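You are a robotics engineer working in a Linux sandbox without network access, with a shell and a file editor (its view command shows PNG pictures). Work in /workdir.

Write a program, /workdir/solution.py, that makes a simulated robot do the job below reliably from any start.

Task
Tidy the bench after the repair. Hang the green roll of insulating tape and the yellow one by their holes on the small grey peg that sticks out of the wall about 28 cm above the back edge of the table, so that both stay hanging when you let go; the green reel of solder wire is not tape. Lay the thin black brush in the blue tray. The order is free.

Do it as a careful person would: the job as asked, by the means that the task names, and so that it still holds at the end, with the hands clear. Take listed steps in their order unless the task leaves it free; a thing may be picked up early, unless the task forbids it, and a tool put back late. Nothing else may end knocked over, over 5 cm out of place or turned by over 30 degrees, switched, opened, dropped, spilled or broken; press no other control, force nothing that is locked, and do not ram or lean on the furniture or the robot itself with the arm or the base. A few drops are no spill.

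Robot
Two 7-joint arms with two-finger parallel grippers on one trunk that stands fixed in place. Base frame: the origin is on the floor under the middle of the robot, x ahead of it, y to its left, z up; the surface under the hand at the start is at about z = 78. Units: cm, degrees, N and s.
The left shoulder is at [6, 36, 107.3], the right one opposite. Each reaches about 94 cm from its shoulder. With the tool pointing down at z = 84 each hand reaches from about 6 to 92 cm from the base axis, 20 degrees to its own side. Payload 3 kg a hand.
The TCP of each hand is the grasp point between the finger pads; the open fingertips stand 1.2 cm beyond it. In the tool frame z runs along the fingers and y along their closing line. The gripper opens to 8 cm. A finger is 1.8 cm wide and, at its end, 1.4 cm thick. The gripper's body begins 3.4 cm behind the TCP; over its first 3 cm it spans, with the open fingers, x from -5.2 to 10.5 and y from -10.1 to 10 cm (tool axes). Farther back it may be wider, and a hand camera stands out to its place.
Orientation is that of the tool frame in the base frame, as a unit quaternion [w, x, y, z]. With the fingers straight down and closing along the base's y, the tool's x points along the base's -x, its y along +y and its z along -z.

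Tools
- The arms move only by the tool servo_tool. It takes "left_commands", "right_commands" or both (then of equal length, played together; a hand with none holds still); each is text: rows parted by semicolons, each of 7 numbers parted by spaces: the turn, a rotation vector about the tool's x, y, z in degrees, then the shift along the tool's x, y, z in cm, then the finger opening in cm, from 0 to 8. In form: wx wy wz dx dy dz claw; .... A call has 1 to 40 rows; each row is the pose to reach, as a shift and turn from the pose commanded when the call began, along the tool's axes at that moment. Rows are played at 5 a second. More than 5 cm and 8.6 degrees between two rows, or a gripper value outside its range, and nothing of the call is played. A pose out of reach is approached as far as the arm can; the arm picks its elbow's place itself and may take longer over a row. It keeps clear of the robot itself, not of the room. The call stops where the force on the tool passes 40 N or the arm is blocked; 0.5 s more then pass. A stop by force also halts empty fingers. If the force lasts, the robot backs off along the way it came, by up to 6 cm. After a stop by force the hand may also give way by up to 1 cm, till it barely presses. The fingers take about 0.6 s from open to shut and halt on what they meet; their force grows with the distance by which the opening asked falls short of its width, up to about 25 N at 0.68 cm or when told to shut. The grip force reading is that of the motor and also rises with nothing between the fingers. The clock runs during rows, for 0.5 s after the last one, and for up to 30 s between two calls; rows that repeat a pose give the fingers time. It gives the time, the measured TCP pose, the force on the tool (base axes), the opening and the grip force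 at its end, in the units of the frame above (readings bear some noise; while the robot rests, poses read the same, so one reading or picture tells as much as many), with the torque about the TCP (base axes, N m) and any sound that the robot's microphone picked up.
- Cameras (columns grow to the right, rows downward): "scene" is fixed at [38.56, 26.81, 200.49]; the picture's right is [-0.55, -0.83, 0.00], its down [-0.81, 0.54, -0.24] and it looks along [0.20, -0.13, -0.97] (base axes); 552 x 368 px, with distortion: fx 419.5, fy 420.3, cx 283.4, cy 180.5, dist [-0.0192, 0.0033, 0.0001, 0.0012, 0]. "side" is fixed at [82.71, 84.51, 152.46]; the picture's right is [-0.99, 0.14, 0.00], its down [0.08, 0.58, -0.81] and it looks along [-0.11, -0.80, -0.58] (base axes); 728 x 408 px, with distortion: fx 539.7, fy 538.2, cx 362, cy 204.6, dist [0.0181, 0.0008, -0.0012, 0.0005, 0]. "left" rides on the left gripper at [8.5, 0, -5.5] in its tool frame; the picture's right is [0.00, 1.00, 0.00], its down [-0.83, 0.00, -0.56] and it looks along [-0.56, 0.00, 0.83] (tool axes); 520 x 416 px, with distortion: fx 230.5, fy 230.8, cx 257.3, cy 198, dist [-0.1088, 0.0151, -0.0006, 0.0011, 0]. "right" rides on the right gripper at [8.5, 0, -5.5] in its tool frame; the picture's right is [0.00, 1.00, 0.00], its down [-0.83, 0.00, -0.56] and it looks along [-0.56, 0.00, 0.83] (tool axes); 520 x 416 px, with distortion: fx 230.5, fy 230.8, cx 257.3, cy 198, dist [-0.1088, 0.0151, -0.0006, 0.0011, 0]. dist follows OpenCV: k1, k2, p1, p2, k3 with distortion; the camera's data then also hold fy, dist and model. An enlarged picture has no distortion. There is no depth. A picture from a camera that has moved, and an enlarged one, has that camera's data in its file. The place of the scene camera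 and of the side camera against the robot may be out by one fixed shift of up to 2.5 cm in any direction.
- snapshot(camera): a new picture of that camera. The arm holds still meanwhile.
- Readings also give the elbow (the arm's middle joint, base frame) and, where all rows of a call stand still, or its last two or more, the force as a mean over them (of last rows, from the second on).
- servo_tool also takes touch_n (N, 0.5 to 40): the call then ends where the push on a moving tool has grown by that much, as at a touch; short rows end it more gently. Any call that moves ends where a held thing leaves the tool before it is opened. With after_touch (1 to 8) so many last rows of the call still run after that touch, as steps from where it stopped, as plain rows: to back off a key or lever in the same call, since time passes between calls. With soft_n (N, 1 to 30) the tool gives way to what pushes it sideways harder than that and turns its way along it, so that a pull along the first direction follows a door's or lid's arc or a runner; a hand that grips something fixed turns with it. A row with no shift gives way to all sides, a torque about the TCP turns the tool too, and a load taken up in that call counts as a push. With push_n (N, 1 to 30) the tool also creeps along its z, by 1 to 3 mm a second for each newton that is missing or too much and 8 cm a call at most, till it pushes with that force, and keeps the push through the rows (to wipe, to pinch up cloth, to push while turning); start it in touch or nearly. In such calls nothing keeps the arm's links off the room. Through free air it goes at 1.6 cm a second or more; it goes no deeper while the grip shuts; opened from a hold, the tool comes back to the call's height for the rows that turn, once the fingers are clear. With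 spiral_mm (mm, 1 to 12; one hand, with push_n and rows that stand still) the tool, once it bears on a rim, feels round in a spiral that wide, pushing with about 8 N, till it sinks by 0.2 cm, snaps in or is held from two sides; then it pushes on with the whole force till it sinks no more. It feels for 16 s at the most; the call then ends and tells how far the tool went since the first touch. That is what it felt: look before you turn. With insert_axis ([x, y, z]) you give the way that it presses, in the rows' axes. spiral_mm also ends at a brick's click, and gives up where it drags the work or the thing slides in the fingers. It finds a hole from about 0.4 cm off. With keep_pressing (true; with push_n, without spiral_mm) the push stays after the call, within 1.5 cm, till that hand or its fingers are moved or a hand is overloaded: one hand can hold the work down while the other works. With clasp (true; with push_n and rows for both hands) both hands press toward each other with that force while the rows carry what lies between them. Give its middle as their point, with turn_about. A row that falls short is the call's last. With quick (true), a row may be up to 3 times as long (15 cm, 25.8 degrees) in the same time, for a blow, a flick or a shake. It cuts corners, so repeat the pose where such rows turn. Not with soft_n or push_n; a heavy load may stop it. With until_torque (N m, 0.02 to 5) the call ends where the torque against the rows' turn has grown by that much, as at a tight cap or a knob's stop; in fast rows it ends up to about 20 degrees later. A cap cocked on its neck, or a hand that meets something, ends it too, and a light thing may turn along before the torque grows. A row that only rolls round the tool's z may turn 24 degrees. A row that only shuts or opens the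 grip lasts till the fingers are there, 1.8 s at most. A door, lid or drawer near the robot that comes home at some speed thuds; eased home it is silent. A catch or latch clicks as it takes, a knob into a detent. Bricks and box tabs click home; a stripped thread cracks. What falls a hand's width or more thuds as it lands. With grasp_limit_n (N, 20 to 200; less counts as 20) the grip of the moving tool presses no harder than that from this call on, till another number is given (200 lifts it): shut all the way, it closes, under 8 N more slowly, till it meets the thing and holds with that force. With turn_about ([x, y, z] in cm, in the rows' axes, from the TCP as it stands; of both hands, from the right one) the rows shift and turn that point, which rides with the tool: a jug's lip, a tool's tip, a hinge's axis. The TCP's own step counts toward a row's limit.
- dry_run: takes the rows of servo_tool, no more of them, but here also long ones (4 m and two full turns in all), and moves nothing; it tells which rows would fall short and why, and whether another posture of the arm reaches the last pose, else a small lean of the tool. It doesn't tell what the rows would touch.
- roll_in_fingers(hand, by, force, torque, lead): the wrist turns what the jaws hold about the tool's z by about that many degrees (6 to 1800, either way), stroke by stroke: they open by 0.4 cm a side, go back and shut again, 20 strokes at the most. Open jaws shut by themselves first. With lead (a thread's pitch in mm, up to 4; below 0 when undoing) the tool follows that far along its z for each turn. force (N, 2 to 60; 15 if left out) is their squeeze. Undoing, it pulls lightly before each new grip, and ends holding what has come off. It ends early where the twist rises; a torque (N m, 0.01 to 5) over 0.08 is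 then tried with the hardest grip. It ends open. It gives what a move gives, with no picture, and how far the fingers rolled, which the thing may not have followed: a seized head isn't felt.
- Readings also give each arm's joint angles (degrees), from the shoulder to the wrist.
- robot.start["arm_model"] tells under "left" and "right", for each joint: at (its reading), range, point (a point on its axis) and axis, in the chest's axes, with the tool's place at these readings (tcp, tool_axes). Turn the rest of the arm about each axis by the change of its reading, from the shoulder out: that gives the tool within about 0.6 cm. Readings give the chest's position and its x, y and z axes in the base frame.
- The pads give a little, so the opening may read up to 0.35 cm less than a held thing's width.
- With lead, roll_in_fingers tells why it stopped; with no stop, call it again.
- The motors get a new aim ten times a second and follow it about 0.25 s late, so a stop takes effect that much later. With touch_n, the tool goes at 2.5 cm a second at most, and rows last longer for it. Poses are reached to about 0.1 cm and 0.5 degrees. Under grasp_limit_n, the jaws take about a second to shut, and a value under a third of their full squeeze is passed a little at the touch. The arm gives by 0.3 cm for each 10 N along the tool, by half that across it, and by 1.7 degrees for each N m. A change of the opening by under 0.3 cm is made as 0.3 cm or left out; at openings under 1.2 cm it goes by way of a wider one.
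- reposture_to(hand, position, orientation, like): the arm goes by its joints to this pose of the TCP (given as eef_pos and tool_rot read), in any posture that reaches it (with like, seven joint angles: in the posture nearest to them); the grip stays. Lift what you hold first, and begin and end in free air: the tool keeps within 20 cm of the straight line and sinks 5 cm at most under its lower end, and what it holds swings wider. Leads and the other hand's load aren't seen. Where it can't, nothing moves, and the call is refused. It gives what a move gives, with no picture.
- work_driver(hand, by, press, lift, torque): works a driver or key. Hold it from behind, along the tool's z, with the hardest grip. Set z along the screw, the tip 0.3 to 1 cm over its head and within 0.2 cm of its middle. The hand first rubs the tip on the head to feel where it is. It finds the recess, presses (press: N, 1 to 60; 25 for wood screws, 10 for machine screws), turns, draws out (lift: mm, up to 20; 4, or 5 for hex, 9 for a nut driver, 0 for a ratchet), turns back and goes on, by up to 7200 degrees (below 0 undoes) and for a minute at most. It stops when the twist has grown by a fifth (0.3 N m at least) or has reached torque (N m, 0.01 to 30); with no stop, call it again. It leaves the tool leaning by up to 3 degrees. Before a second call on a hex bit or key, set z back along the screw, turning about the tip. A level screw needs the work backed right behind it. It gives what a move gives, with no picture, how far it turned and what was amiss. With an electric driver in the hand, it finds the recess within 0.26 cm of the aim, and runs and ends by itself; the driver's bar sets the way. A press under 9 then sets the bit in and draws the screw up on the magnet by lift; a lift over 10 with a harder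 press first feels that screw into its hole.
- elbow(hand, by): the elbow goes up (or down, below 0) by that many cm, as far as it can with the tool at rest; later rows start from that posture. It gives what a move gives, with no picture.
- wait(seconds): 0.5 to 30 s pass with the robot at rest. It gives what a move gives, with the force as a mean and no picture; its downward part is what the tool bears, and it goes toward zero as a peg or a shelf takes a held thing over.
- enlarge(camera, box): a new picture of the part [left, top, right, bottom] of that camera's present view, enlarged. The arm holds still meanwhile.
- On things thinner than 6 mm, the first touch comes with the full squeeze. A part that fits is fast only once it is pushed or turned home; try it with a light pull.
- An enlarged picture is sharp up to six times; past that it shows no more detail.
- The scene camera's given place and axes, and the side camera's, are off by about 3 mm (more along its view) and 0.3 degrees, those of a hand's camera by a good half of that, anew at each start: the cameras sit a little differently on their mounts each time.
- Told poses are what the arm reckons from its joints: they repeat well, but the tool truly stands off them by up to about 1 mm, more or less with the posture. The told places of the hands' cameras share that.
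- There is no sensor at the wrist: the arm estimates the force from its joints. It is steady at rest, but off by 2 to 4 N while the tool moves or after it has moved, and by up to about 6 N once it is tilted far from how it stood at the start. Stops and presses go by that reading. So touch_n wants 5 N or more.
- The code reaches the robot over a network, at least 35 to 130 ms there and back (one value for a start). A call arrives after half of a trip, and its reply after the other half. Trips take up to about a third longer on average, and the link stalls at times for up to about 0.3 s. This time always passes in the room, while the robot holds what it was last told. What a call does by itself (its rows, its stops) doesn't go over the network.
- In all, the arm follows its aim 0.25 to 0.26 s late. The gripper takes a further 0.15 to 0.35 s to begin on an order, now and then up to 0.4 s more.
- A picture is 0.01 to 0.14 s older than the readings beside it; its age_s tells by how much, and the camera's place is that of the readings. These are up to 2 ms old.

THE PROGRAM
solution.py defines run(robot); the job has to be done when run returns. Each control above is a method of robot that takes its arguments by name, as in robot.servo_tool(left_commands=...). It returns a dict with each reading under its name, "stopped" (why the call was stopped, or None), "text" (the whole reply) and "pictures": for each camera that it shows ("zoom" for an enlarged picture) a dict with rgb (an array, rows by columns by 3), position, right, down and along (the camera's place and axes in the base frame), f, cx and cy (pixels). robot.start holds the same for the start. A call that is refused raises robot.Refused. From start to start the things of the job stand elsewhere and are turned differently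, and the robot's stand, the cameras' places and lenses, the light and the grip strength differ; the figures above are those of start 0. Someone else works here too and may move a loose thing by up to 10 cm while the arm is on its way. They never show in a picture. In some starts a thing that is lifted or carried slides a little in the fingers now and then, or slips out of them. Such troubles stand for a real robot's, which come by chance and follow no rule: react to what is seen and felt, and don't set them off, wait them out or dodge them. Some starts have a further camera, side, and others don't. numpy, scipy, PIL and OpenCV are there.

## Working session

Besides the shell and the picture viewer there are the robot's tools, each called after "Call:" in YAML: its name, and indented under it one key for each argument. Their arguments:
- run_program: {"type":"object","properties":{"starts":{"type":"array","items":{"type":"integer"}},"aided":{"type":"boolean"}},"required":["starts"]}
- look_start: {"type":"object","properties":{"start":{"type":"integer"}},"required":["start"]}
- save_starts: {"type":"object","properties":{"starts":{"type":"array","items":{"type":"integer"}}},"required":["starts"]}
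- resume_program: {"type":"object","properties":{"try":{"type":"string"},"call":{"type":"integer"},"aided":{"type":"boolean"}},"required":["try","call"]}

Start 0 reads:
t: 0.0
left_eef_pos: [48.47, 33.2, 126.48]
left_tool_rot: [0.0, 0.0, 1.0, 0.0]
left_force: [0.0, 0.0, 0.0]
left_moment: [0.0, 0.0, 0.0]
left_width: 8.0
left_grip_force: 0.1
left_joint angles: [-0.1, -23.1, 3.0, 114.0, 1.2, 89.0, 2.6]
left_elbow: [1.2, 35.61, 139.6]
right_eef_pos: [60.32, -9.59, 117.37]
right_tool_rot: [0.0, 0.0, 1.0, 0.0]
right_force: [0.0, 0.0, 0.0]
right_moment: [0.0, 0.0, 0.0]
right_width: 8.0
right_grip_force: 0.1
right_joint angles: [21.5, 7.6, 4.8, 93.8, -0.6, 78.7, 26.4]
right_elbow: [17.19, -30.8, 137.5]
chest position: [0.01, 0.01, 107.28]
chest axes: [[1.0, -0.0002, 0.0], [0.0002, 1.0, 0.0], [0.0, 0.0, 1.0]]
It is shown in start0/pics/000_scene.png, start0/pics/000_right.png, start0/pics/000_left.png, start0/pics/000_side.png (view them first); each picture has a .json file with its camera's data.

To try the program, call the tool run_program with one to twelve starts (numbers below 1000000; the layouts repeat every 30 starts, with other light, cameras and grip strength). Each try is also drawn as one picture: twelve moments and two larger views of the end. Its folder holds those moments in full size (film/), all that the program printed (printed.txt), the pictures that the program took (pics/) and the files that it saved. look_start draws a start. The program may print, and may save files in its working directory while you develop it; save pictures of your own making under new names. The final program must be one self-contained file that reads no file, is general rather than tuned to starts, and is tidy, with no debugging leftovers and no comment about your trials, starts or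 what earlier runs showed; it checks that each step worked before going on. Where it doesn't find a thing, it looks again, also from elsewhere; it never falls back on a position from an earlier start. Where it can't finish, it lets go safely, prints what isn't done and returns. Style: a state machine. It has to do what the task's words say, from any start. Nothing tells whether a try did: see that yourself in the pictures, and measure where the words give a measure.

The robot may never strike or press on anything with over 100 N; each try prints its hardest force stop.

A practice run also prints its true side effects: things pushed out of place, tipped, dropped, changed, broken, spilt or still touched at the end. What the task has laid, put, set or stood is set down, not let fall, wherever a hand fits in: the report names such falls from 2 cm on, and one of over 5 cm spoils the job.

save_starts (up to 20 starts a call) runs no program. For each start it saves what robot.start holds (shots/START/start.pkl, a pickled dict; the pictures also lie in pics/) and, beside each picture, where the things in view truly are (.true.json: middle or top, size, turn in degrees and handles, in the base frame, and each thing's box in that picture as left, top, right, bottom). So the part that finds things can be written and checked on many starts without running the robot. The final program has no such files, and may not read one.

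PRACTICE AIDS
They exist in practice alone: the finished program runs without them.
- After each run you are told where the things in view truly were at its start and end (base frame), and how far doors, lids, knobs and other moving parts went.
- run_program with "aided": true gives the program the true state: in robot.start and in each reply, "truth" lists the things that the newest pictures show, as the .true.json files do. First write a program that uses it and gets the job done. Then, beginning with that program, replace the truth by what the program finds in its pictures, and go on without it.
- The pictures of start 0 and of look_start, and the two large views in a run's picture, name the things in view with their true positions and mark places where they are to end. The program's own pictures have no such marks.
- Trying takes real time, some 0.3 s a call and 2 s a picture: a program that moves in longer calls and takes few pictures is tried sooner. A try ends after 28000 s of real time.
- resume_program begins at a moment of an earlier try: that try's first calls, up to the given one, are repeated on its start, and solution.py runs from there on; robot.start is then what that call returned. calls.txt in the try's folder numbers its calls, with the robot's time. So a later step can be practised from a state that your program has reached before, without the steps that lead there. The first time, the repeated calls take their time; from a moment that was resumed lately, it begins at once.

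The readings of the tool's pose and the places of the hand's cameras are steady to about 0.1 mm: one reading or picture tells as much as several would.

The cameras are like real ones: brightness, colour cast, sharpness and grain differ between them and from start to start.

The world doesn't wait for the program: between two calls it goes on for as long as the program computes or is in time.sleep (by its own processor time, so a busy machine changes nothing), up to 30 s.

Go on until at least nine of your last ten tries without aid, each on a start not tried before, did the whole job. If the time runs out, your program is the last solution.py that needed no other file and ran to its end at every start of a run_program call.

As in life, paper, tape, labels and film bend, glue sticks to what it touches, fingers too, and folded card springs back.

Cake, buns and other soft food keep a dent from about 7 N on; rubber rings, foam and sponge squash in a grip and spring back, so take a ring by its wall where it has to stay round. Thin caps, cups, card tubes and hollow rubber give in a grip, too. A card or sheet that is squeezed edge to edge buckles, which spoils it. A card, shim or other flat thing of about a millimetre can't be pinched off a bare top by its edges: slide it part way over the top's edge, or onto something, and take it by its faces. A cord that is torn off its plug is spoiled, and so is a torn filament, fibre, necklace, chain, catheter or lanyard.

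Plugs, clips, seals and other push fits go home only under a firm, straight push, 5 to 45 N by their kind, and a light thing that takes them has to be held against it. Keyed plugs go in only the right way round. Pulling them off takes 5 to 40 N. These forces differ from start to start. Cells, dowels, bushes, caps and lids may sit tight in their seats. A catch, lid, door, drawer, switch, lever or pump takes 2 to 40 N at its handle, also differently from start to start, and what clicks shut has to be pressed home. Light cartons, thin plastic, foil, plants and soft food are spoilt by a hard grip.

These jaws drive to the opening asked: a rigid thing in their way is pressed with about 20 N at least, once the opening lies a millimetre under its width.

```bash
cd /workdir; ls -laR . | head -50; for f in start0/pics/*.json; do echo $f; cat $f; echo; done; nproc; free -g; python3 -V; pip list 2>/dev/null
```

```text
.:
total 16
drwxr-xr-x  4 agent agent 4096 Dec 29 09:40 .
drwxr-xr-x 22 root  root  4096 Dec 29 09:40 ..
drwxr-xr-x  2 agent agent 4096 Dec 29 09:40 pics
drwxr-xr-x  3 agent agent 4096 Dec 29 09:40 start0

./pics:
total 8
drwxr-xr-x 2 agent agent 4096 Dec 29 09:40 .
drwxr-xr-x 4 agent agent 4096 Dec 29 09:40 ..

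./start0:
total 12
drwxr-xr-x 3 agent agent 4096 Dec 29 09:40 .
drwxr-xr-x 4 agent agent 4096 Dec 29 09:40 ..
drwxr-xr-x 2 agent agent 4096 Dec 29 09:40 pics

./start0/pics:
total 1516
drwxr-xr-x 2 agent agent   4096 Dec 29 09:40 .
drwxr-xr-x 3 agent agent   4096 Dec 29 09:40 ..
-rw-r--r-- 1 agent agent    272 Jan  1  1970 000_left.json
-rw-r--r-- 1 agent agent 321522 Jan  1  1970 000_left.png
-rw-r--r-- 1 agent agent    271 Jan  1  1970 000_right.json
-rw-r--r-- 1 agent agent 314142 Jan  1  1970 000_right.png
-rw-r--r-- 1 agent agent    274 Jan  1  1970 000_scene.json
-rw-r--r-- 1 agent agent 388431 Jan  1  1970 000_scene.png
-rw-r--r-- 1 agent agent    272 Jan  1  1970 000_side.json
-rw-r--r-- 1 agent agent 496865 Jan  1  1970 000_side.png
start0/pics/000_left.json
{"position": [39.97, 33.15, 132.05], "right": [0.0007, 1.0, 0.0014], "down": [0.8268, -0.0014, 0.5624], "along": [0.5624, 0.0008, -0.8268], "f": 230.5, "cx": 257.3, "cy": 198.0, "fy": 230.8, "dist": [-0.1088, 0.0151, -0.0006, 0.0011, 0], "model": "radial", "age_s": 0.027}
start0/pics/000_right.json
{"position": [51.72, -9.55, 122.86], "right": [0.0005, 1.0, 0.0015], "down": [0.8266, -0.0012, 0.5628], "along": [0.5628, 0.001, -0.8266], "f": 230.5, "cx": 257.3, "cy": 198.0, "fy": 230.8, "dist": [-0.1088, 0.0151, -0.0006, 0.0011, 0], "model": "radial", "age_s": 0.038}
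start0/pics/000_scene.json
{"position": [38.56, 26.81, 200.49], "right": [-0.5518, -0.834, 0.0], "down": [-0.8095, 0.5356, -0.2406], "along": [0.2007, -0.1328, -0.9706], "f": 419.5, "cx": 283.4, "cy": 180.5, "fy": 420.3, "dist": [-0.0192, 0.0033, 0.0001, 0.0012, 0], "model": "radial", "age_s": 0.125}
start0/pics/000_side.json
{"position": [82.71, 84.51, 152.46], "right": [-0.9901, 0.1407, 0.0], "down": [0.082, 0.5772, -0.8125], "along": [-0.1143, -0.8044, -0.583], "f": 539.7, "cx": 362.0, "cy": 204.6, "fy": 538.2, "dist": [0.0181, 0.0008, -0.0012, 0.0005, 0], "model": "radial", "age_s": 0.116}
2
               total        used        free      shared  buff/cache   available
Mem:               3           0           3           0           0           3
Swap:              0           0           0
Python 3.13.15
```

View /workdir/start0/pics/000_scene.png

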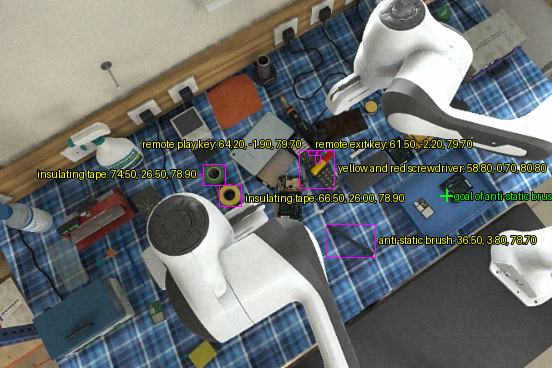

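View /workdir/start0/pics/000_right.png

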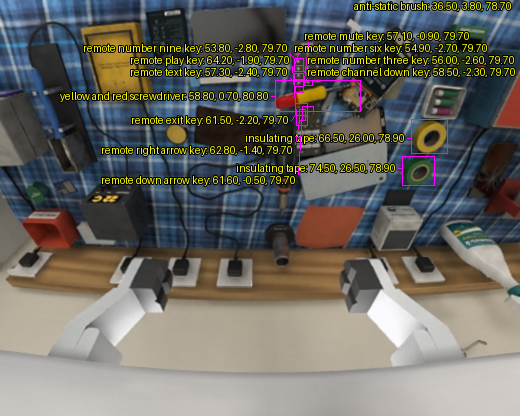

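View /workdir/start0/pics/000_left.png

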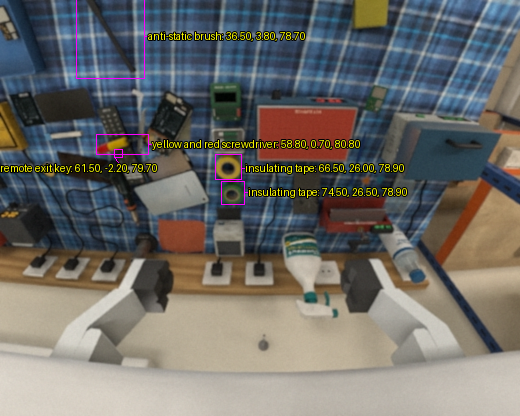

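View /workdir/start0/pics/000_side.png

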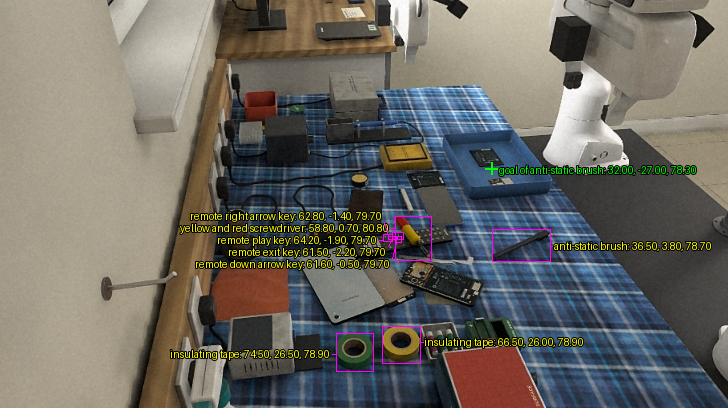

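Call:
save_starts:
  starts: [0,1,2,3,4,5,6,7,8,9,10,11,12,13,14,15,16,17,18,19]

```text
shots/0: start.pkl, pics/000_scene.true.json, pics/000_right.true.json, pics/000_left.true.json, pics/000_side.true.json
shots/1: start.pkl, pics/000_scene.true.json, pics/000_right.true.json, pics/000_left.true.json, pics/000_side.true.json
shots/2: start.pkl, pics/000_scene.true.json, pics/000_right.true.json, pics/000_left.true.json, pics/000_side.true.json
shots/3: start.pkl, pics/000_scene.true.json, pics/000_right.true.json, pics/000_left.true.json, pics/000_side.true.json
shots/4: start.pkl, pics/000_scene.true.json, pics/000_right.true.json, pics/000_left.true.json, pics/000_side.true.json
shots/5: start.pkl, pics/000_scene.true.json, pics/000_right.true.json, pics/000_left.true.json, pics/000_side.true.json
shots/6: start.pkl, pics/000_scene.true.json, pics/000_right.true.json, pics/000_left.true.json, pics/000_side.true.json
shots/7: start.pkl, pics/000_scene.true.json, pics/000_right.true.json, pics/000_left.true.json, pics/000_side.true.json
shots/8: start.pkl, pics/000_scene.true.json, pics/000_right.true.json, pics/000_left.true.json, pics/000_side.true.json
shots/9: start.pkl, pics/000_scene.true.json, pics/000_right.true.json, pics/000_left.true.json, pics/000_side.true.json
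shots/10: start.pkl, pics/000_scene.true.json, pics/000_right.true.json, pics/000_left.true.json, pics/000_side.true.json
shots/11: start.pkl, pics/000_scene.true.json, pics/000_right.true.json, pics/000_left.true.json, pics/000_side.true.json
shots/12: start.pkl, pics/000_scene.true.json, pics/000_right.true.json, pics/000_left.true.json, pics/000_side.true.json
shots/13: start.pkl, pics/000_scene.true.json, pics/000_right.true.json, pics/000_left.true.json, pics/000_side.true.json
shots/14: start.pkl, pics/000_scene.true.json, pics/000_right.true.json, pics/000_left.true.json, pics/000_side.true.json
shots/15: start.pkl, pics/000_scene.true.json, pics/000_right.true.json, pics/000_left.true.json, pics/000_side.true.json
shots/16: start.pkl, pics/000_scene.true.json, pics/000_right.true.json, pics/000_left.true.json, pics/000_side.true.json
shots/17: start.pkl, pics/000_scene.true.json, pics/000_right.true.json, pics/000_left.true.json, pics/000_side.true.json
shots/18: start.pkl, pics/000_scene.true.json, pics/000_right.true.json, pics/000_left.true.json, pics/000_side.true.json
shots/19: start.pkl, pics/000_scene.true.json, pics/000_right.true.json, pics/000_left.true.json, pics/000_side.true.json
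```

```bash
cd /workdir; ls -R shots/0 shots/1; for f in shots/0/pics/*.true.json; do echo $f; cat $f; echo; done; python3 -c "
import pickle
d=pickle.load(open('shots/0/start.pkl','rb'))
for k,v in d.items():
    if k=='pictures':
        for c,p in v.items(): print(c,{a:(b.shape if a=='rgb' else b) for a,b in p.items()})
    else: print(k,repr(v))
"; python3 -c "
import numpy,scipy,cv2,PIL;print(numpy.__version__,scipy.__version__,cv2.__version__,PIL.__version__)"; python3 -c "import matplotlib"; python3 -c "import torch"; python3 -c "import sklearn"; which gcc g++
```

```text
shots/0:
pics
start.pkl

shots/0/pics:
000_left.json
000_left.png
000_left.true.json
000_right.json
000_right.png
000_right.true.json
000_scene.json
000_scene.png
000_scene.true.json
000_side.json
000_side.png
000_side.true.json

shots/1:
pics
start.pkl

shots/1/pics:
000_left.json
000_left.png
000_left.true.json
000_right.json
000_right.png
000_right.true.json
000_scene.json
000_scene.png
000_scene.true.json
000_side.json
000_side.png
000_side.true.json
shots/0/pics/000_left.true.json
{"time_s": 0.0, "things": [{"name": "insulating tape", "centre": [74.5, 26.5, 78.9], "size": [6.2, 6.2, 1.9], "yaw": -90.0, "tilt": 0, "foot_top_z": [78.0, 79.9], "box": [221, 181, 244, 204]}, {"name": "tape peg", "top": [101.0, 35.0, 106.5], "size": [0.8, 6.4], "yaw": -90.0}, {"name": "insulating tape", "centre": [66.5, 26.0, 78.9], "size": [6.2, 6.2, 1.9], "yaw": -90.0, "tilt": 0, "foot_top_z": [78.0, 79.9], "box": [215, 154, 241, 179]}, {"name": "anti-static brush", "centre": [36.5, 3.8, 78.7], "size": [15.5, 1.4, 1.4], "yaw": -157.0, "tilt": 0, "foot_top_z": [78.0, 79.4], "box": [76, -11, 144, 78]}, {"name": "parts tray", "top": [32.0, -27.0, 78.3], "size": [18.8, 24.8], "yaw": 0.0}, {"name": "yellow and red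 screwdriver", "centre": [58.8, 0.7, 80.8], "size": [14.8, 2.1, 2.1], "yaw": -75.0, "tilt": 0, "foot_top_z": [79.7, 81.8], "box": [96, 134, 148, 154]}, {"name": "remote exit key", "centre": [61.5, -2.2, 79.7], "handles": [[61.5, -2.1, 79.7]], "moves": "slides", "axis": [0.0, 0.0, -1.0], "now": -0.0, "shut_open": [0.0, 0.1], "box": [114, 149, 122, 157]}, {"name": "remote channel down key", "centre": [58.5, -2.3, 79.7], "handles": [[58.5, -2.3, 79.7]], "moves": "slides", "axis": [0.0, 0.0, -1.0], "now": -0.0, "shut_open": [0.0, 0.1]}, {"name": "remote text key", "centre": [57.3, -2.4, 79.7], "handles": [[57.3, -2.4, 79.7]], "moves": "slides", "axis": [0.0, 0.0, -1.0], "now": -0.0, "shut_open": [0.0, 0.1]}, {"name": "remote number three key", "centre": [56.0, -2.6, 79.7], "handles": [[56.0, -2.6, 79.7]], "moves": "slides", "axis": [0.0, 0.0, -1.0], "now": -0.0, "shut_open": [0.0, 0.1]}, {"name": "remote right arrow key", "centre": [62.8, -1.4, 79.7], "handles": [[62.8, -1.5, 79.7]], "moves": "slides", "axis": [0.0, 0.0, -1.0], "now": -0.0, "shut_open": [0.0, 0.1]}, {"name": "remote play key", "centre": [64.2, -1.9, 79.7], "handles": [[64.1, -1.8, 79.7]], "moves": "slides", "axis": [0.0, 0.0, -1.0], "now": -0.0, "shut_open": [0.0, 0.1]}, {"name": "remote number six key", "centre": [54.9, -2.7, 79.7], "handles": [[54.9, -2.7, 79.7]], "moves": "slides", "axis": [0.0, 0.0, -1.0], "now": -0.0, "shut_open": [0.0, 0.1]}, {"name": "remote down arrow key", "centre": [61.6, -0.5, 79.7], "handles": [[61.5, -0.5, 79.7]], "moves": "slides", "axis": [0.0, 0.0, -1.0], "now": -0.0, "shut_open": [0.0, 0.1]}, {"name": "remote mute key", "centre": [57.1, -0.9, 79.7], "handles": [[57.1, -0.9, 79.7]], "moves": "slides", "axis": [0.0, 0.0, -1.0], "now": -0.0, "shut_open": [0.0, 0.1]}, {"name": "remote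 number nine key", "centre": [53.8, -2.8, 79.7], "handles": [[53.8, -2.8, 79.7]], "moves": "slides", "axis": [0.0, 0.0, -1.0], "now": -0.0, "shut_open": [0.0, 0.1]}]}
shots/0/pics/000_right.true.json
{"time_s": 0.0, "things": [{"name": "insulating tape", "centre": [74.5, 26.5, 78.9], "size": [6.2, 6.2, 1.9], "yaw": -90.0, "tilt": 0, "foot_top_z": [78.0, 79.9], "box": [402, 156, 434, 185]}, {"name": "tape peg", "top": [101.0, 35.0, 106.5], "size": [0.8, 6.4], "yaw": -90.0}, {"name": "insulating tape", "centre": [66.5, 26.0, 78.9], "size": [6.2, 6.2, 1.9], "yaw": -90.0, "tilt": 0, "foot_top_z": [78.0, 79.9], "box": [411, 119, 447, 153]}, {"name": "anti-static brush", "centre": [36.5, 3.8, 78.7], "size": [15.5, 1.4, 1.4], "yaw": -157.0, "tilt": 0, "foot_top_z": [78.0, 79.4], "box": [354, -39, 368, -4]}, {"name": "parts tray", "top": [32.0, -27.0, 78.3], "size": [18.8, 24.8], "yaw": 0.0}, {"name": "yellow and red screwdriver", "centre": [58.8, 0.7, 80.8], "size": [14.8, 2.1, 2.1], "yaw": -75.0, "tilt": 0, "foot_top_z": [79.7, 81.8], "box": [275, 80, 360, 111]}, {"name": "remote exit key", "centre": [61.5, -2.2, 79.7], "handles": [[61.5, -2.1, 79.7]], "moves": "slides", "axis": [0.0, 0.0, -1.0], "now": -0.0, "shut_open": [0.0, 0.1], "box": [295, 103, 307, 115]}, {"name": "remote channel down key", "centre": [58.5, -2.3, 79.7], "handles": [[58.5, -2.3, 79.7]], "moves": "slides", "axis": [0.0, 0.0, -1.0], "now": -0.0, "shut_open": [0.0, 0.1], "box": [295, 86, 303, 92]}, {"name": "remote text key", "centre": [57.3, -2.4, 79.7], "handles": [[57.3, -2.4, 79.7]], "moves": "slides", "axis": [0.0, 0.0, -1.0], "now": -0.0, "shut_open": [0.0, 0.1], "box": [294, 81, 303, 86]}, {"name": "remote number three key", "centre": [56.0, -2.6, 79.7], "handles": [[56.0, -2.6, 79.7]], "moves": "slides",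 "axis": [0.0, 0.0, -1.0], "now": -0.0, "shut_open": [0.0, 0.1], "box": [294, 73, 303, 79]}, {"name": "remote right arrow key", "centre": [62.8, -1.4, 79.7], "handles": [[62.8, -1.5, 79.7]], "moves": "slides", "axis": [0.0, 0.0, -1.0], "now": -0.0, "shut_open": [0.0, 0.1], "box": [299, 109, 305, 120]}, {"name": "remote play key", "centre": [64.2, -1.9, 79.7], "handles": [[64.1, -1.8, 79.7]], "moves": "slides", "axis": [0.0, 0.0, -1.0], "now": -0.0, "shut_open": [0.0, 0.1], "box": [296, 115, 307, 125]}, {"name": "remote number six key", "centre": [54.9, -2.7, 79.7], "handles": [[54.9, -2.7, 79.7]], "moves": "slides", "axis": [0.0, 0.0, -1.0], "now": -0.0, "shut_open": [0.0, 0.1], "box": [294, 65, 303, 71]}, {"name": "remote down arrow key", "centre": [61.6, -0.5, 79.7], "handles": [[61.5, -0.5, 79.7]], "moves": "slides", "axis": [0.0, 0.0, -1.0], "now": -0.0, "shut_open": [0.0, 0.1], "box": [302, 106, 313, 111]}, {"name": "remote mute key", "centre": [57.1, -0.9, 79.7], "handles": [[57.1, -0.9, 79.7]], "moves": "slides", "axis": [0.0, 0.0, -1.0], "now": -0.0, "shut_open": [0.0, 0.1], "box": [304, 80, 312, 85]}, {"name": "remote number nine key", "centre": [53.8, -2.8, 79.7], "handles": [[53.8, -2.8, 79.7]], "moves": "slides", "axis": [0.0, 0.0, -1.0], "now": -0.0, "shut_open": [0.0, 0.1], "box": [294, 58, 303, 65]}]}
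shots/0/pics/000_scene.true.json
{"time_s": 0.0, "things": [{"name": "insulating tape", "centre": [74.5, 26.5, 78.9], "size": [6.2, 6.2, 1.9], "yaw": -90.0, "tilt": 0, "foot_top_z": [78.0, 79.9], "box": [203, 164, 225, 185]}, {"name": "tape peg", "top": [101.0, 35.0, 106.5], "size": [0.8, 6.4], "yaw": -90.0}, {"name": "insulating tape", "centre": [66.5, 26.0, 78.9], "size": [6.2, 6.2, 1.9], "yaw": -90.0, "tilt": 0, "foot_top_z": [78.0, 79.9], "box": [219, 185, 241, 206]}, {"name": "anti-static brush", "centre": [36.5, 3.8, 78.7], "size": [15.5, 1.4, 1.4], "yaw": -157.0, "tilt": 0, "foot_top_z": [78.0, 79.4], "box": [326, 224, 375, 257]}, {"name": "parts tray", "top": [32.0, -27.0, 78.3], "size": [18.8, 24.8], "yaw": 0.0}, {"name": "yellow and red screwdriver", "centre": [58.8, 0.7, 80.8], "size": [14.8, 2.1, 2.1], "yaw": -75.0, "tilt": 0, "foot_top_z": [79.7, 81.8], "box": [299, 150, 334, 188]}, {"name": "remote exit key", "centre": [61.5, -2.2, 79.7], "handles": [[61.5, -2.1, 79.7]], "moves": "slides", "axis": [0.0, 0.0, -1.0], "now": -0.0, "shut_open": [0.0, 0.1], "box": [315, 155, 320, 163]}, {"name": "remote channel down key", "centre": [58.5, -2.3, 79.7], "handles": [[58.5, -2.3, 79.7]], "moves": "slides", "axis": [0.0, 0.0, -1.0], "now": -0.0, "shut_open": [0.0, 0.1]}, {"name": "remote text key", "centre": [57.3, -2.4, 79.7], "handles": [[57.3, -2.4, 79.7]], "moves": "slides", "axis": [0.0, 0.0, -1.0], "now": -0.0, "shut_open": [0.0, 0.1]}, {"name": "remote number three key", "centre": [56.0, -2.6, 79.7], "handles": [[56.0, -2.6, 79.7]], "moves": "slides", "axis": [0.0, 0.0, -1.0], "now": -0.0, "shut_open": [0.0, 0.1]}, {"name": "remote right arrow key", "centre": [62.8, -1.4, 79.7], "handles": [[62.8, -1.5, 79.7]], "moves": "slides", "axis": [0.0, 0.0, -1.0], "now":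 -0.0, "shut_open": [0.0, 0.1]}, {"name": "remote play key", "centre": [64.2, -1.9, 79.7], "handles": [[64.1, -1.8, 79.7]], "moves": "slides", "axis": [0.0, 0.0, -1.0], "now": -0.0, "shut_open": [0.0, 0.1], "box": [308, 150, 317, 155]}, {"name": "remote number six key", "centre": [54.9, -2.7, 79.7], "handles": [[54.9, -2.7, 79.7]], "moves": "slides", "axis": [0.0, 0.0, -1.0], "now": -0.0, "shut_open": [0.0, 0.1]}, {"name": "remote down arrow key", "centre": [61.6, -0.5, 79.7], "handles": [[61.5, -0.5, 79.7]], "moves": "slides", "axis": [0.0, 0.0, -1.0], "now": -0.0, "shut_open": [0.0, 0.1]}, {"name": "remote mute key", "centre": [57.1, -0.9, 79.7], "handles": [[57.1, -0.9, 79.7]], "moves": "slides", "axis": [0.0, 0.0, -1.0], "now": -0.0, "shut_open": [0.0, 0.1]}, {"name": "remote number nine key", "centre": [53.8, -2.8, 79.7], "handles": [[53.8, -2.8, 79.7]], "moves": "slides", "axis": [0.0, 0.0, -1.0], "now": -0.0, "shut_open": [0.0, 0.1]}]}
shots/0/pics/000_side.true.json
{"time_s": 0.0, "things": [{"name": "insulating tape", "centre": [74.5, 26.5, 78.9], "size": [6.2, 6.2, 1.9], "yaw": -90.0, "tilt": 0, "foot_top_z": [78.0, 79.9], "box": [336, 333, 373, 371]}, {"name": "tape peg", "top": [101.0, 35.0, 106.5], "size": [0.8, 6.4], "yaw": -90.0}, {"name": "insulating tape", "centre": [66.5, 26.0, 78.9], "size": [6.2, 6.2, 1.9], "yaw": -90.0, "tilt": 0, "foot_top_z": [78.0, 79.9], "box": [382, 326, 420, 363]}, {"name": "anti-static brush", "centre": [36.5, 3.8, 78.7], "size": [15.5, 1.4, 1.4], "yaw": -157.0, "tilt": 0, "foot_top_z": [78.0, 79.4], "box": [492, 229, 550, 261]}, {"name": "parts tray", "top": [32.0, -27.0, 78.3], "size": [18.8, 24.8], "yaw": 0.0}, {"name": "yellow and red screwdriver", "centre": [58.8, 0.7, 80.8], "size": [14.8, 2.1, 2.1], "yaw": -75.0, "tilt":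 0, "foot_top_z": [79.7, 81.8], "box": [395, 216, 431, 260]}, {"name": "remote exit key", "centre": [61.5, -2.2, 79.7], "handles": [[61.5, -2.1, 79.7]], "moves": "slides", "axis": [0.0, 0.0, -1.0], "now": -0.0, "shut_open": [0.0, 0.1], "box": [392, 232, 403, 239]}, {"name": "remote channel down key", "centre": [58.5, -2.3, 79.7], "handles": [[58.5, -2.3, 79.7]], "moves": "slides", "axis": [0.0, 0.0, -1.0], "now": -0.0, "shut_open": [0.0, 0.1]}, {"name": "remote text key", "centre": [57.3, -2.4, 79.7], "handles": [[57.3, -2.4, 79.7]], "moves": "slides", "axis": [0.0, 0.0, -1.0], "now": -0.0, "shut_open": [0.0, 0.1]}, {"name": "remote number three key", "centre": [56.0, -2.6, 79.7], "handles": [[56.0, -2.6, 79.7]], "moves": "slides", "axis": [0.0, 0.0, -1.0], "now": -0.0, "shut_open": [0.0, 0.1]}, {"name": "remote right arrow key", "centre": [62.8, -1.4, 79.7], "handles": [[62.8, -1.5, 79.7]], "moves": "slides", "axis": [0.0, 0.0, -1.0], "now": -0.0, "shut_open": [0.0, 0.1], "box": [388, 236, 397, 239]}, {"name": "remote play key", "centre": [64.2, -1.9, 79.7], "handles": [[64.1, -1.8, 79.7]], "moves": "slides", "axis": [0.0, 0.0, -1.0], "now": -0.0, "shut_open": [0.0, 0.1], "box": [383, 234, 392, 241]}, {"name": "remote number six key", "centre": [54.9, -2.7, 79.7], "handles": [[54.9, -2.7, 79.7]], "moves": "slides", "axis": [0.0, 0.0, -1.0], "now": -0.0, "shut_open": [0.0, 0.1]}, {"name": "remote down arrow key", "centre": [61.6, -0.5, 79.7], "handles": [[61.5, -0.5, 79.7]], "moves": "slides", "axis": [0.0, 0.0, -1.0], "now": -0.0, "shut_open": [0.0, 0.1], "box": [396, 236, 401, 242]}, {"name": "remote mute key", "centre": [57.1, -0.9, 79.7], "handles": [[57.1, -0.9, 79.7]], "moves": "slides", "axis": [0.0, 0.0, -1.0], "now": -0.0, "shut_open": [0.0, 0.1]}, {"name": "remote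 number nine key", "centre": [53.8, -2.8, 79.7], "handles": [[53.8, -2.8, 79.7]], "moves": "slides", "axis": [0.0, 0.0, -1.0], "now": -0.0, "shut_open": [0.0, 0.1]}]}
stopped None
text 't: 0.0\nleft_eef_pos: [48.47, 33.2, 126.48]\nleft_tool_rot: [0.0, 0.0, 1.0, 0.0]\nleft_force: [0.0, 0.0, 0.0]\nleft_moment: [0.0, 0.0, 0.0]\nleft_width: 8.0\nleft_grip_force: 0.1\nleft_joint angles: [-0.1, -23.1, 3.0, 114.0, 1.2, 89.0, 2.6]\nleft_elbow: [1.2, 35.61, 139.6]\nright_eef_pos: [60.32, -9.59, 117.37]\nright_tool_rot: [0.0, 0.0, 1.0, 0.0]\nright_force: [0.0, 0.0, 0.0]\nright_moment: [0.0, 0.0, 0.0]\nright_width: 8.0\nright_grip_force: 0.1\nright_joint angles: [21.5, 7.6, 4.8, 93.8, -0.6, 78.7, 26.4]\nright_elbow: [17.19, -30.8, 137.5]\nchest position: [0.01, 0.01, 107.28]\nchest axes: [[1.0, -0.0002, 0.0], [0.0002, 1.0, 0.0], [0.0, 0.0, 1.0]]'
t 0.0
left_eef_pos [48.47, 33.2, 126.48]
left_tool_rot [0.0, 0.0, 1.0, 0.0]
left_force [0.0, 0.0, 0.0]
left_moment [0.0, 0.0, 0.0]
left_width 8.0
left_grip_force 0.1
left_joint angles [-0.1, -23.1, 3.0, 114.0, 1.2, 89.0, 2.6]
left_elbow [1.2, 35.61, 139.6]
right_eef_pos [60.32, -9.59, 117.37]
right_tool_rot [0.0, 0.0, 1.0, 0.0]
right_force [0.0, 0.0, 0.0]
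right_moment [0.0, 0.0, 0.0]
right_width 8.0
right_grip_force 0.1
right_joint angles [21.5, 7.6, 4.8, 93.8, -0.6, 78.7, 26.4]
right_elbow [17.19, -30.8, 137.5]
chest position [0.01, 0.01, 107.28]
chest axes [[1.0, -0.0002, 0.0], [0.0002, 1.0, 0.0], [0.0, 0.0, 1.0]]
scene {'position': array([ 38.56,  26.81, 200.49]), 'right': array([-0.5518, -0.834 ,  0.    ]), 'down': array([-0.8095,  0.5356, -0.2406]), 'along': array([ 0.2007, -0.1328, -0.9706]), 'f': 419.5, 'cx': 283.4, 'cy': 180.5, 'fy': 420.3, 'dist': array([-0.0192,  0.0033,  0.0001,  0.0012,  0.    ]), 'model': 'radial', 'age_s': 0.125, 'rgb': (368, 552, 3)}
right {'position': array([ 51.72,  -9.55, 122.86]), 'right': array([5.0e-04, 1.0e+00, 1.5e-03]), 'down': array([ 0.8266, -0.0012,  0.5628]), 'along': array([ 0.5628,  0.001 , -0.8266]), 'f': 230.5, 'cx': 257.3, 'cy': 198.0, 'fy': 230.8, 'dist': array([-0.1088,  0.0151, -0.0006,  0.0011,  0.    ]), 'model': 'radial', 'age_s': 0.038, 'rgb': (416, 520, 3)}
left {'position': array([ 39.97,  33.15, 132.05]), 'right': array([7.0e-04, 1.0e+00, 1.4e-03]), 'down': array([ 0.8268, -0.0014,  0.5624]), 'along': array([ 5.624e-01,  8.000e-04, -8.268e-01]), 'f': 230.5, 'cx': 257.3, 'cy': 198.0, 'fy': 230.8, 'dist': array([-0.1088,  0.0151, -0.0006,  0.0011,  0.    ]), 'model': 'radial', 'age_s': 0.027, 'rgb': (416, 520, 3)}
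side {'position': array([ 82.71,  84.51, 152.46]), 'right': array([-0.9901,  0.1407,  0.    ]), 'down': array([ 0.082 ,  0.5772, -0.8125]), 'along': array([-0.1143, -0.8044, -0.583 ]), 'f': 539.7, 'cx': 362.0, 'cy': 204.6, 'fy': 538.2, 'dist': array([ 0.0181,  0.0008, -0.0012,  0.0005,  0.    ]), 'model': 'radial', 'age_s': 0.116, 'rgb': (408, 728, 3)}
arm_model {'left': {'at': [-0.07, -23.06, 2.97, 114.02, 1.16, 89.04, 2.61], 'range': [[-164.0, 164.0], [-99.0, 99.0], [-164.0, 164.0], [6.0, 174.0], [-164.0, 164.0], [-33.0, 179.0], [-209.0, 119.0]], 'point': [[6.0, 36.0, 0.0], [6.0, 36.0, 0.0], [-6.38, 35.99, 29.07], [1.2, 35.57, 32.3], [39.69, 33.62, 39.89], [39.69, 33.62, 39.89], [48.48, 33.22, 29.18]], 'axis': [[0.0, 0.0, -1.0], [-0.0012, 1.0, 0.0], [0.3918, 0.0005, -0.9201], [0.0465, 0.9987, 0.0203], [-0.9988, 0.0461, 0.0172], [0.0461, 0.9989, 0.0], [0.0005, 0.0, 1.0]], 'slides': [False, False, False, False, False, False, False], 'tcp': [48.47, 33.22, 19.18], 'tool_axes': [[-1.0, 0.0005, 0.0005], [0.0005, 1.0, 0.0], [-0.0005, 0.0, -1.0]]}, 'right': {'at': [21.5, 7.61, 4.78, 93.76, -0.64, 78.67, 26.36], 'range': [[-164.0, 164.0], [-99.0, 99.0], [-164.0, 164.0], [6.0, 174.0], [-164.0, 164.0], [-33.0, 179.0], [-209.0, 119.0]], 'point': [[6.0, -36.0, 0.0], [6.0, -36.0, 0.0], [9.89, -34.47, 31.32], [17.22, -30.84, 30.23], [52.45, -13.48, 30.77], [52.45, -13.48, 30.77], [60.33, -9.57, 20.07]], 'axis': [[0.0, 0.0, 1.0], [-0.3666, 0.9304, 0.0], [0.1232, 0.0485, 0.9912], [-0.4421, 0.8969, 0.011], [0.8785, 0.4355, -0.1966], [-0.4441, 0.896, 0.0001], [-0.0002, 0.0, -1.0]], 'slides': [False, False, False, False, False, False, False], 'tcp': [60.33, -9.57, 10.07], 'tool_axes': [[-1.0, 0.0, 0.0002], [0.0, 1.0, 0.0], [-0.0002, 0.0, -1.0]]}}
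2.3.5 1.16.1 4.12.0 12.3.0Traceback (most recent call last):
  File "<string>", line 1, in <module>
    import matplotlib
ModuleNotFoundError: No module named 'matplotlib'
Traceback (most recent call last):
  File "<string>", line 1, in <module>
    import torch
ModuleNotFoundError: No module named 'torch'
Traceback (most recent call last):
  File "<string>", line 1, in <module>
    import sklearn
ModuleNotFoundError: No module named 'sklearn'
which: no gcc in (/usr/local/sbin:/usr/local/bin:/usr/sbin:/usr/bin:/sbin:/bin)
which: no g++ in (/usr/local/sbin:/usr/local/bin:/usr/sbin:/usr/bin:/sbin:/bin)
```

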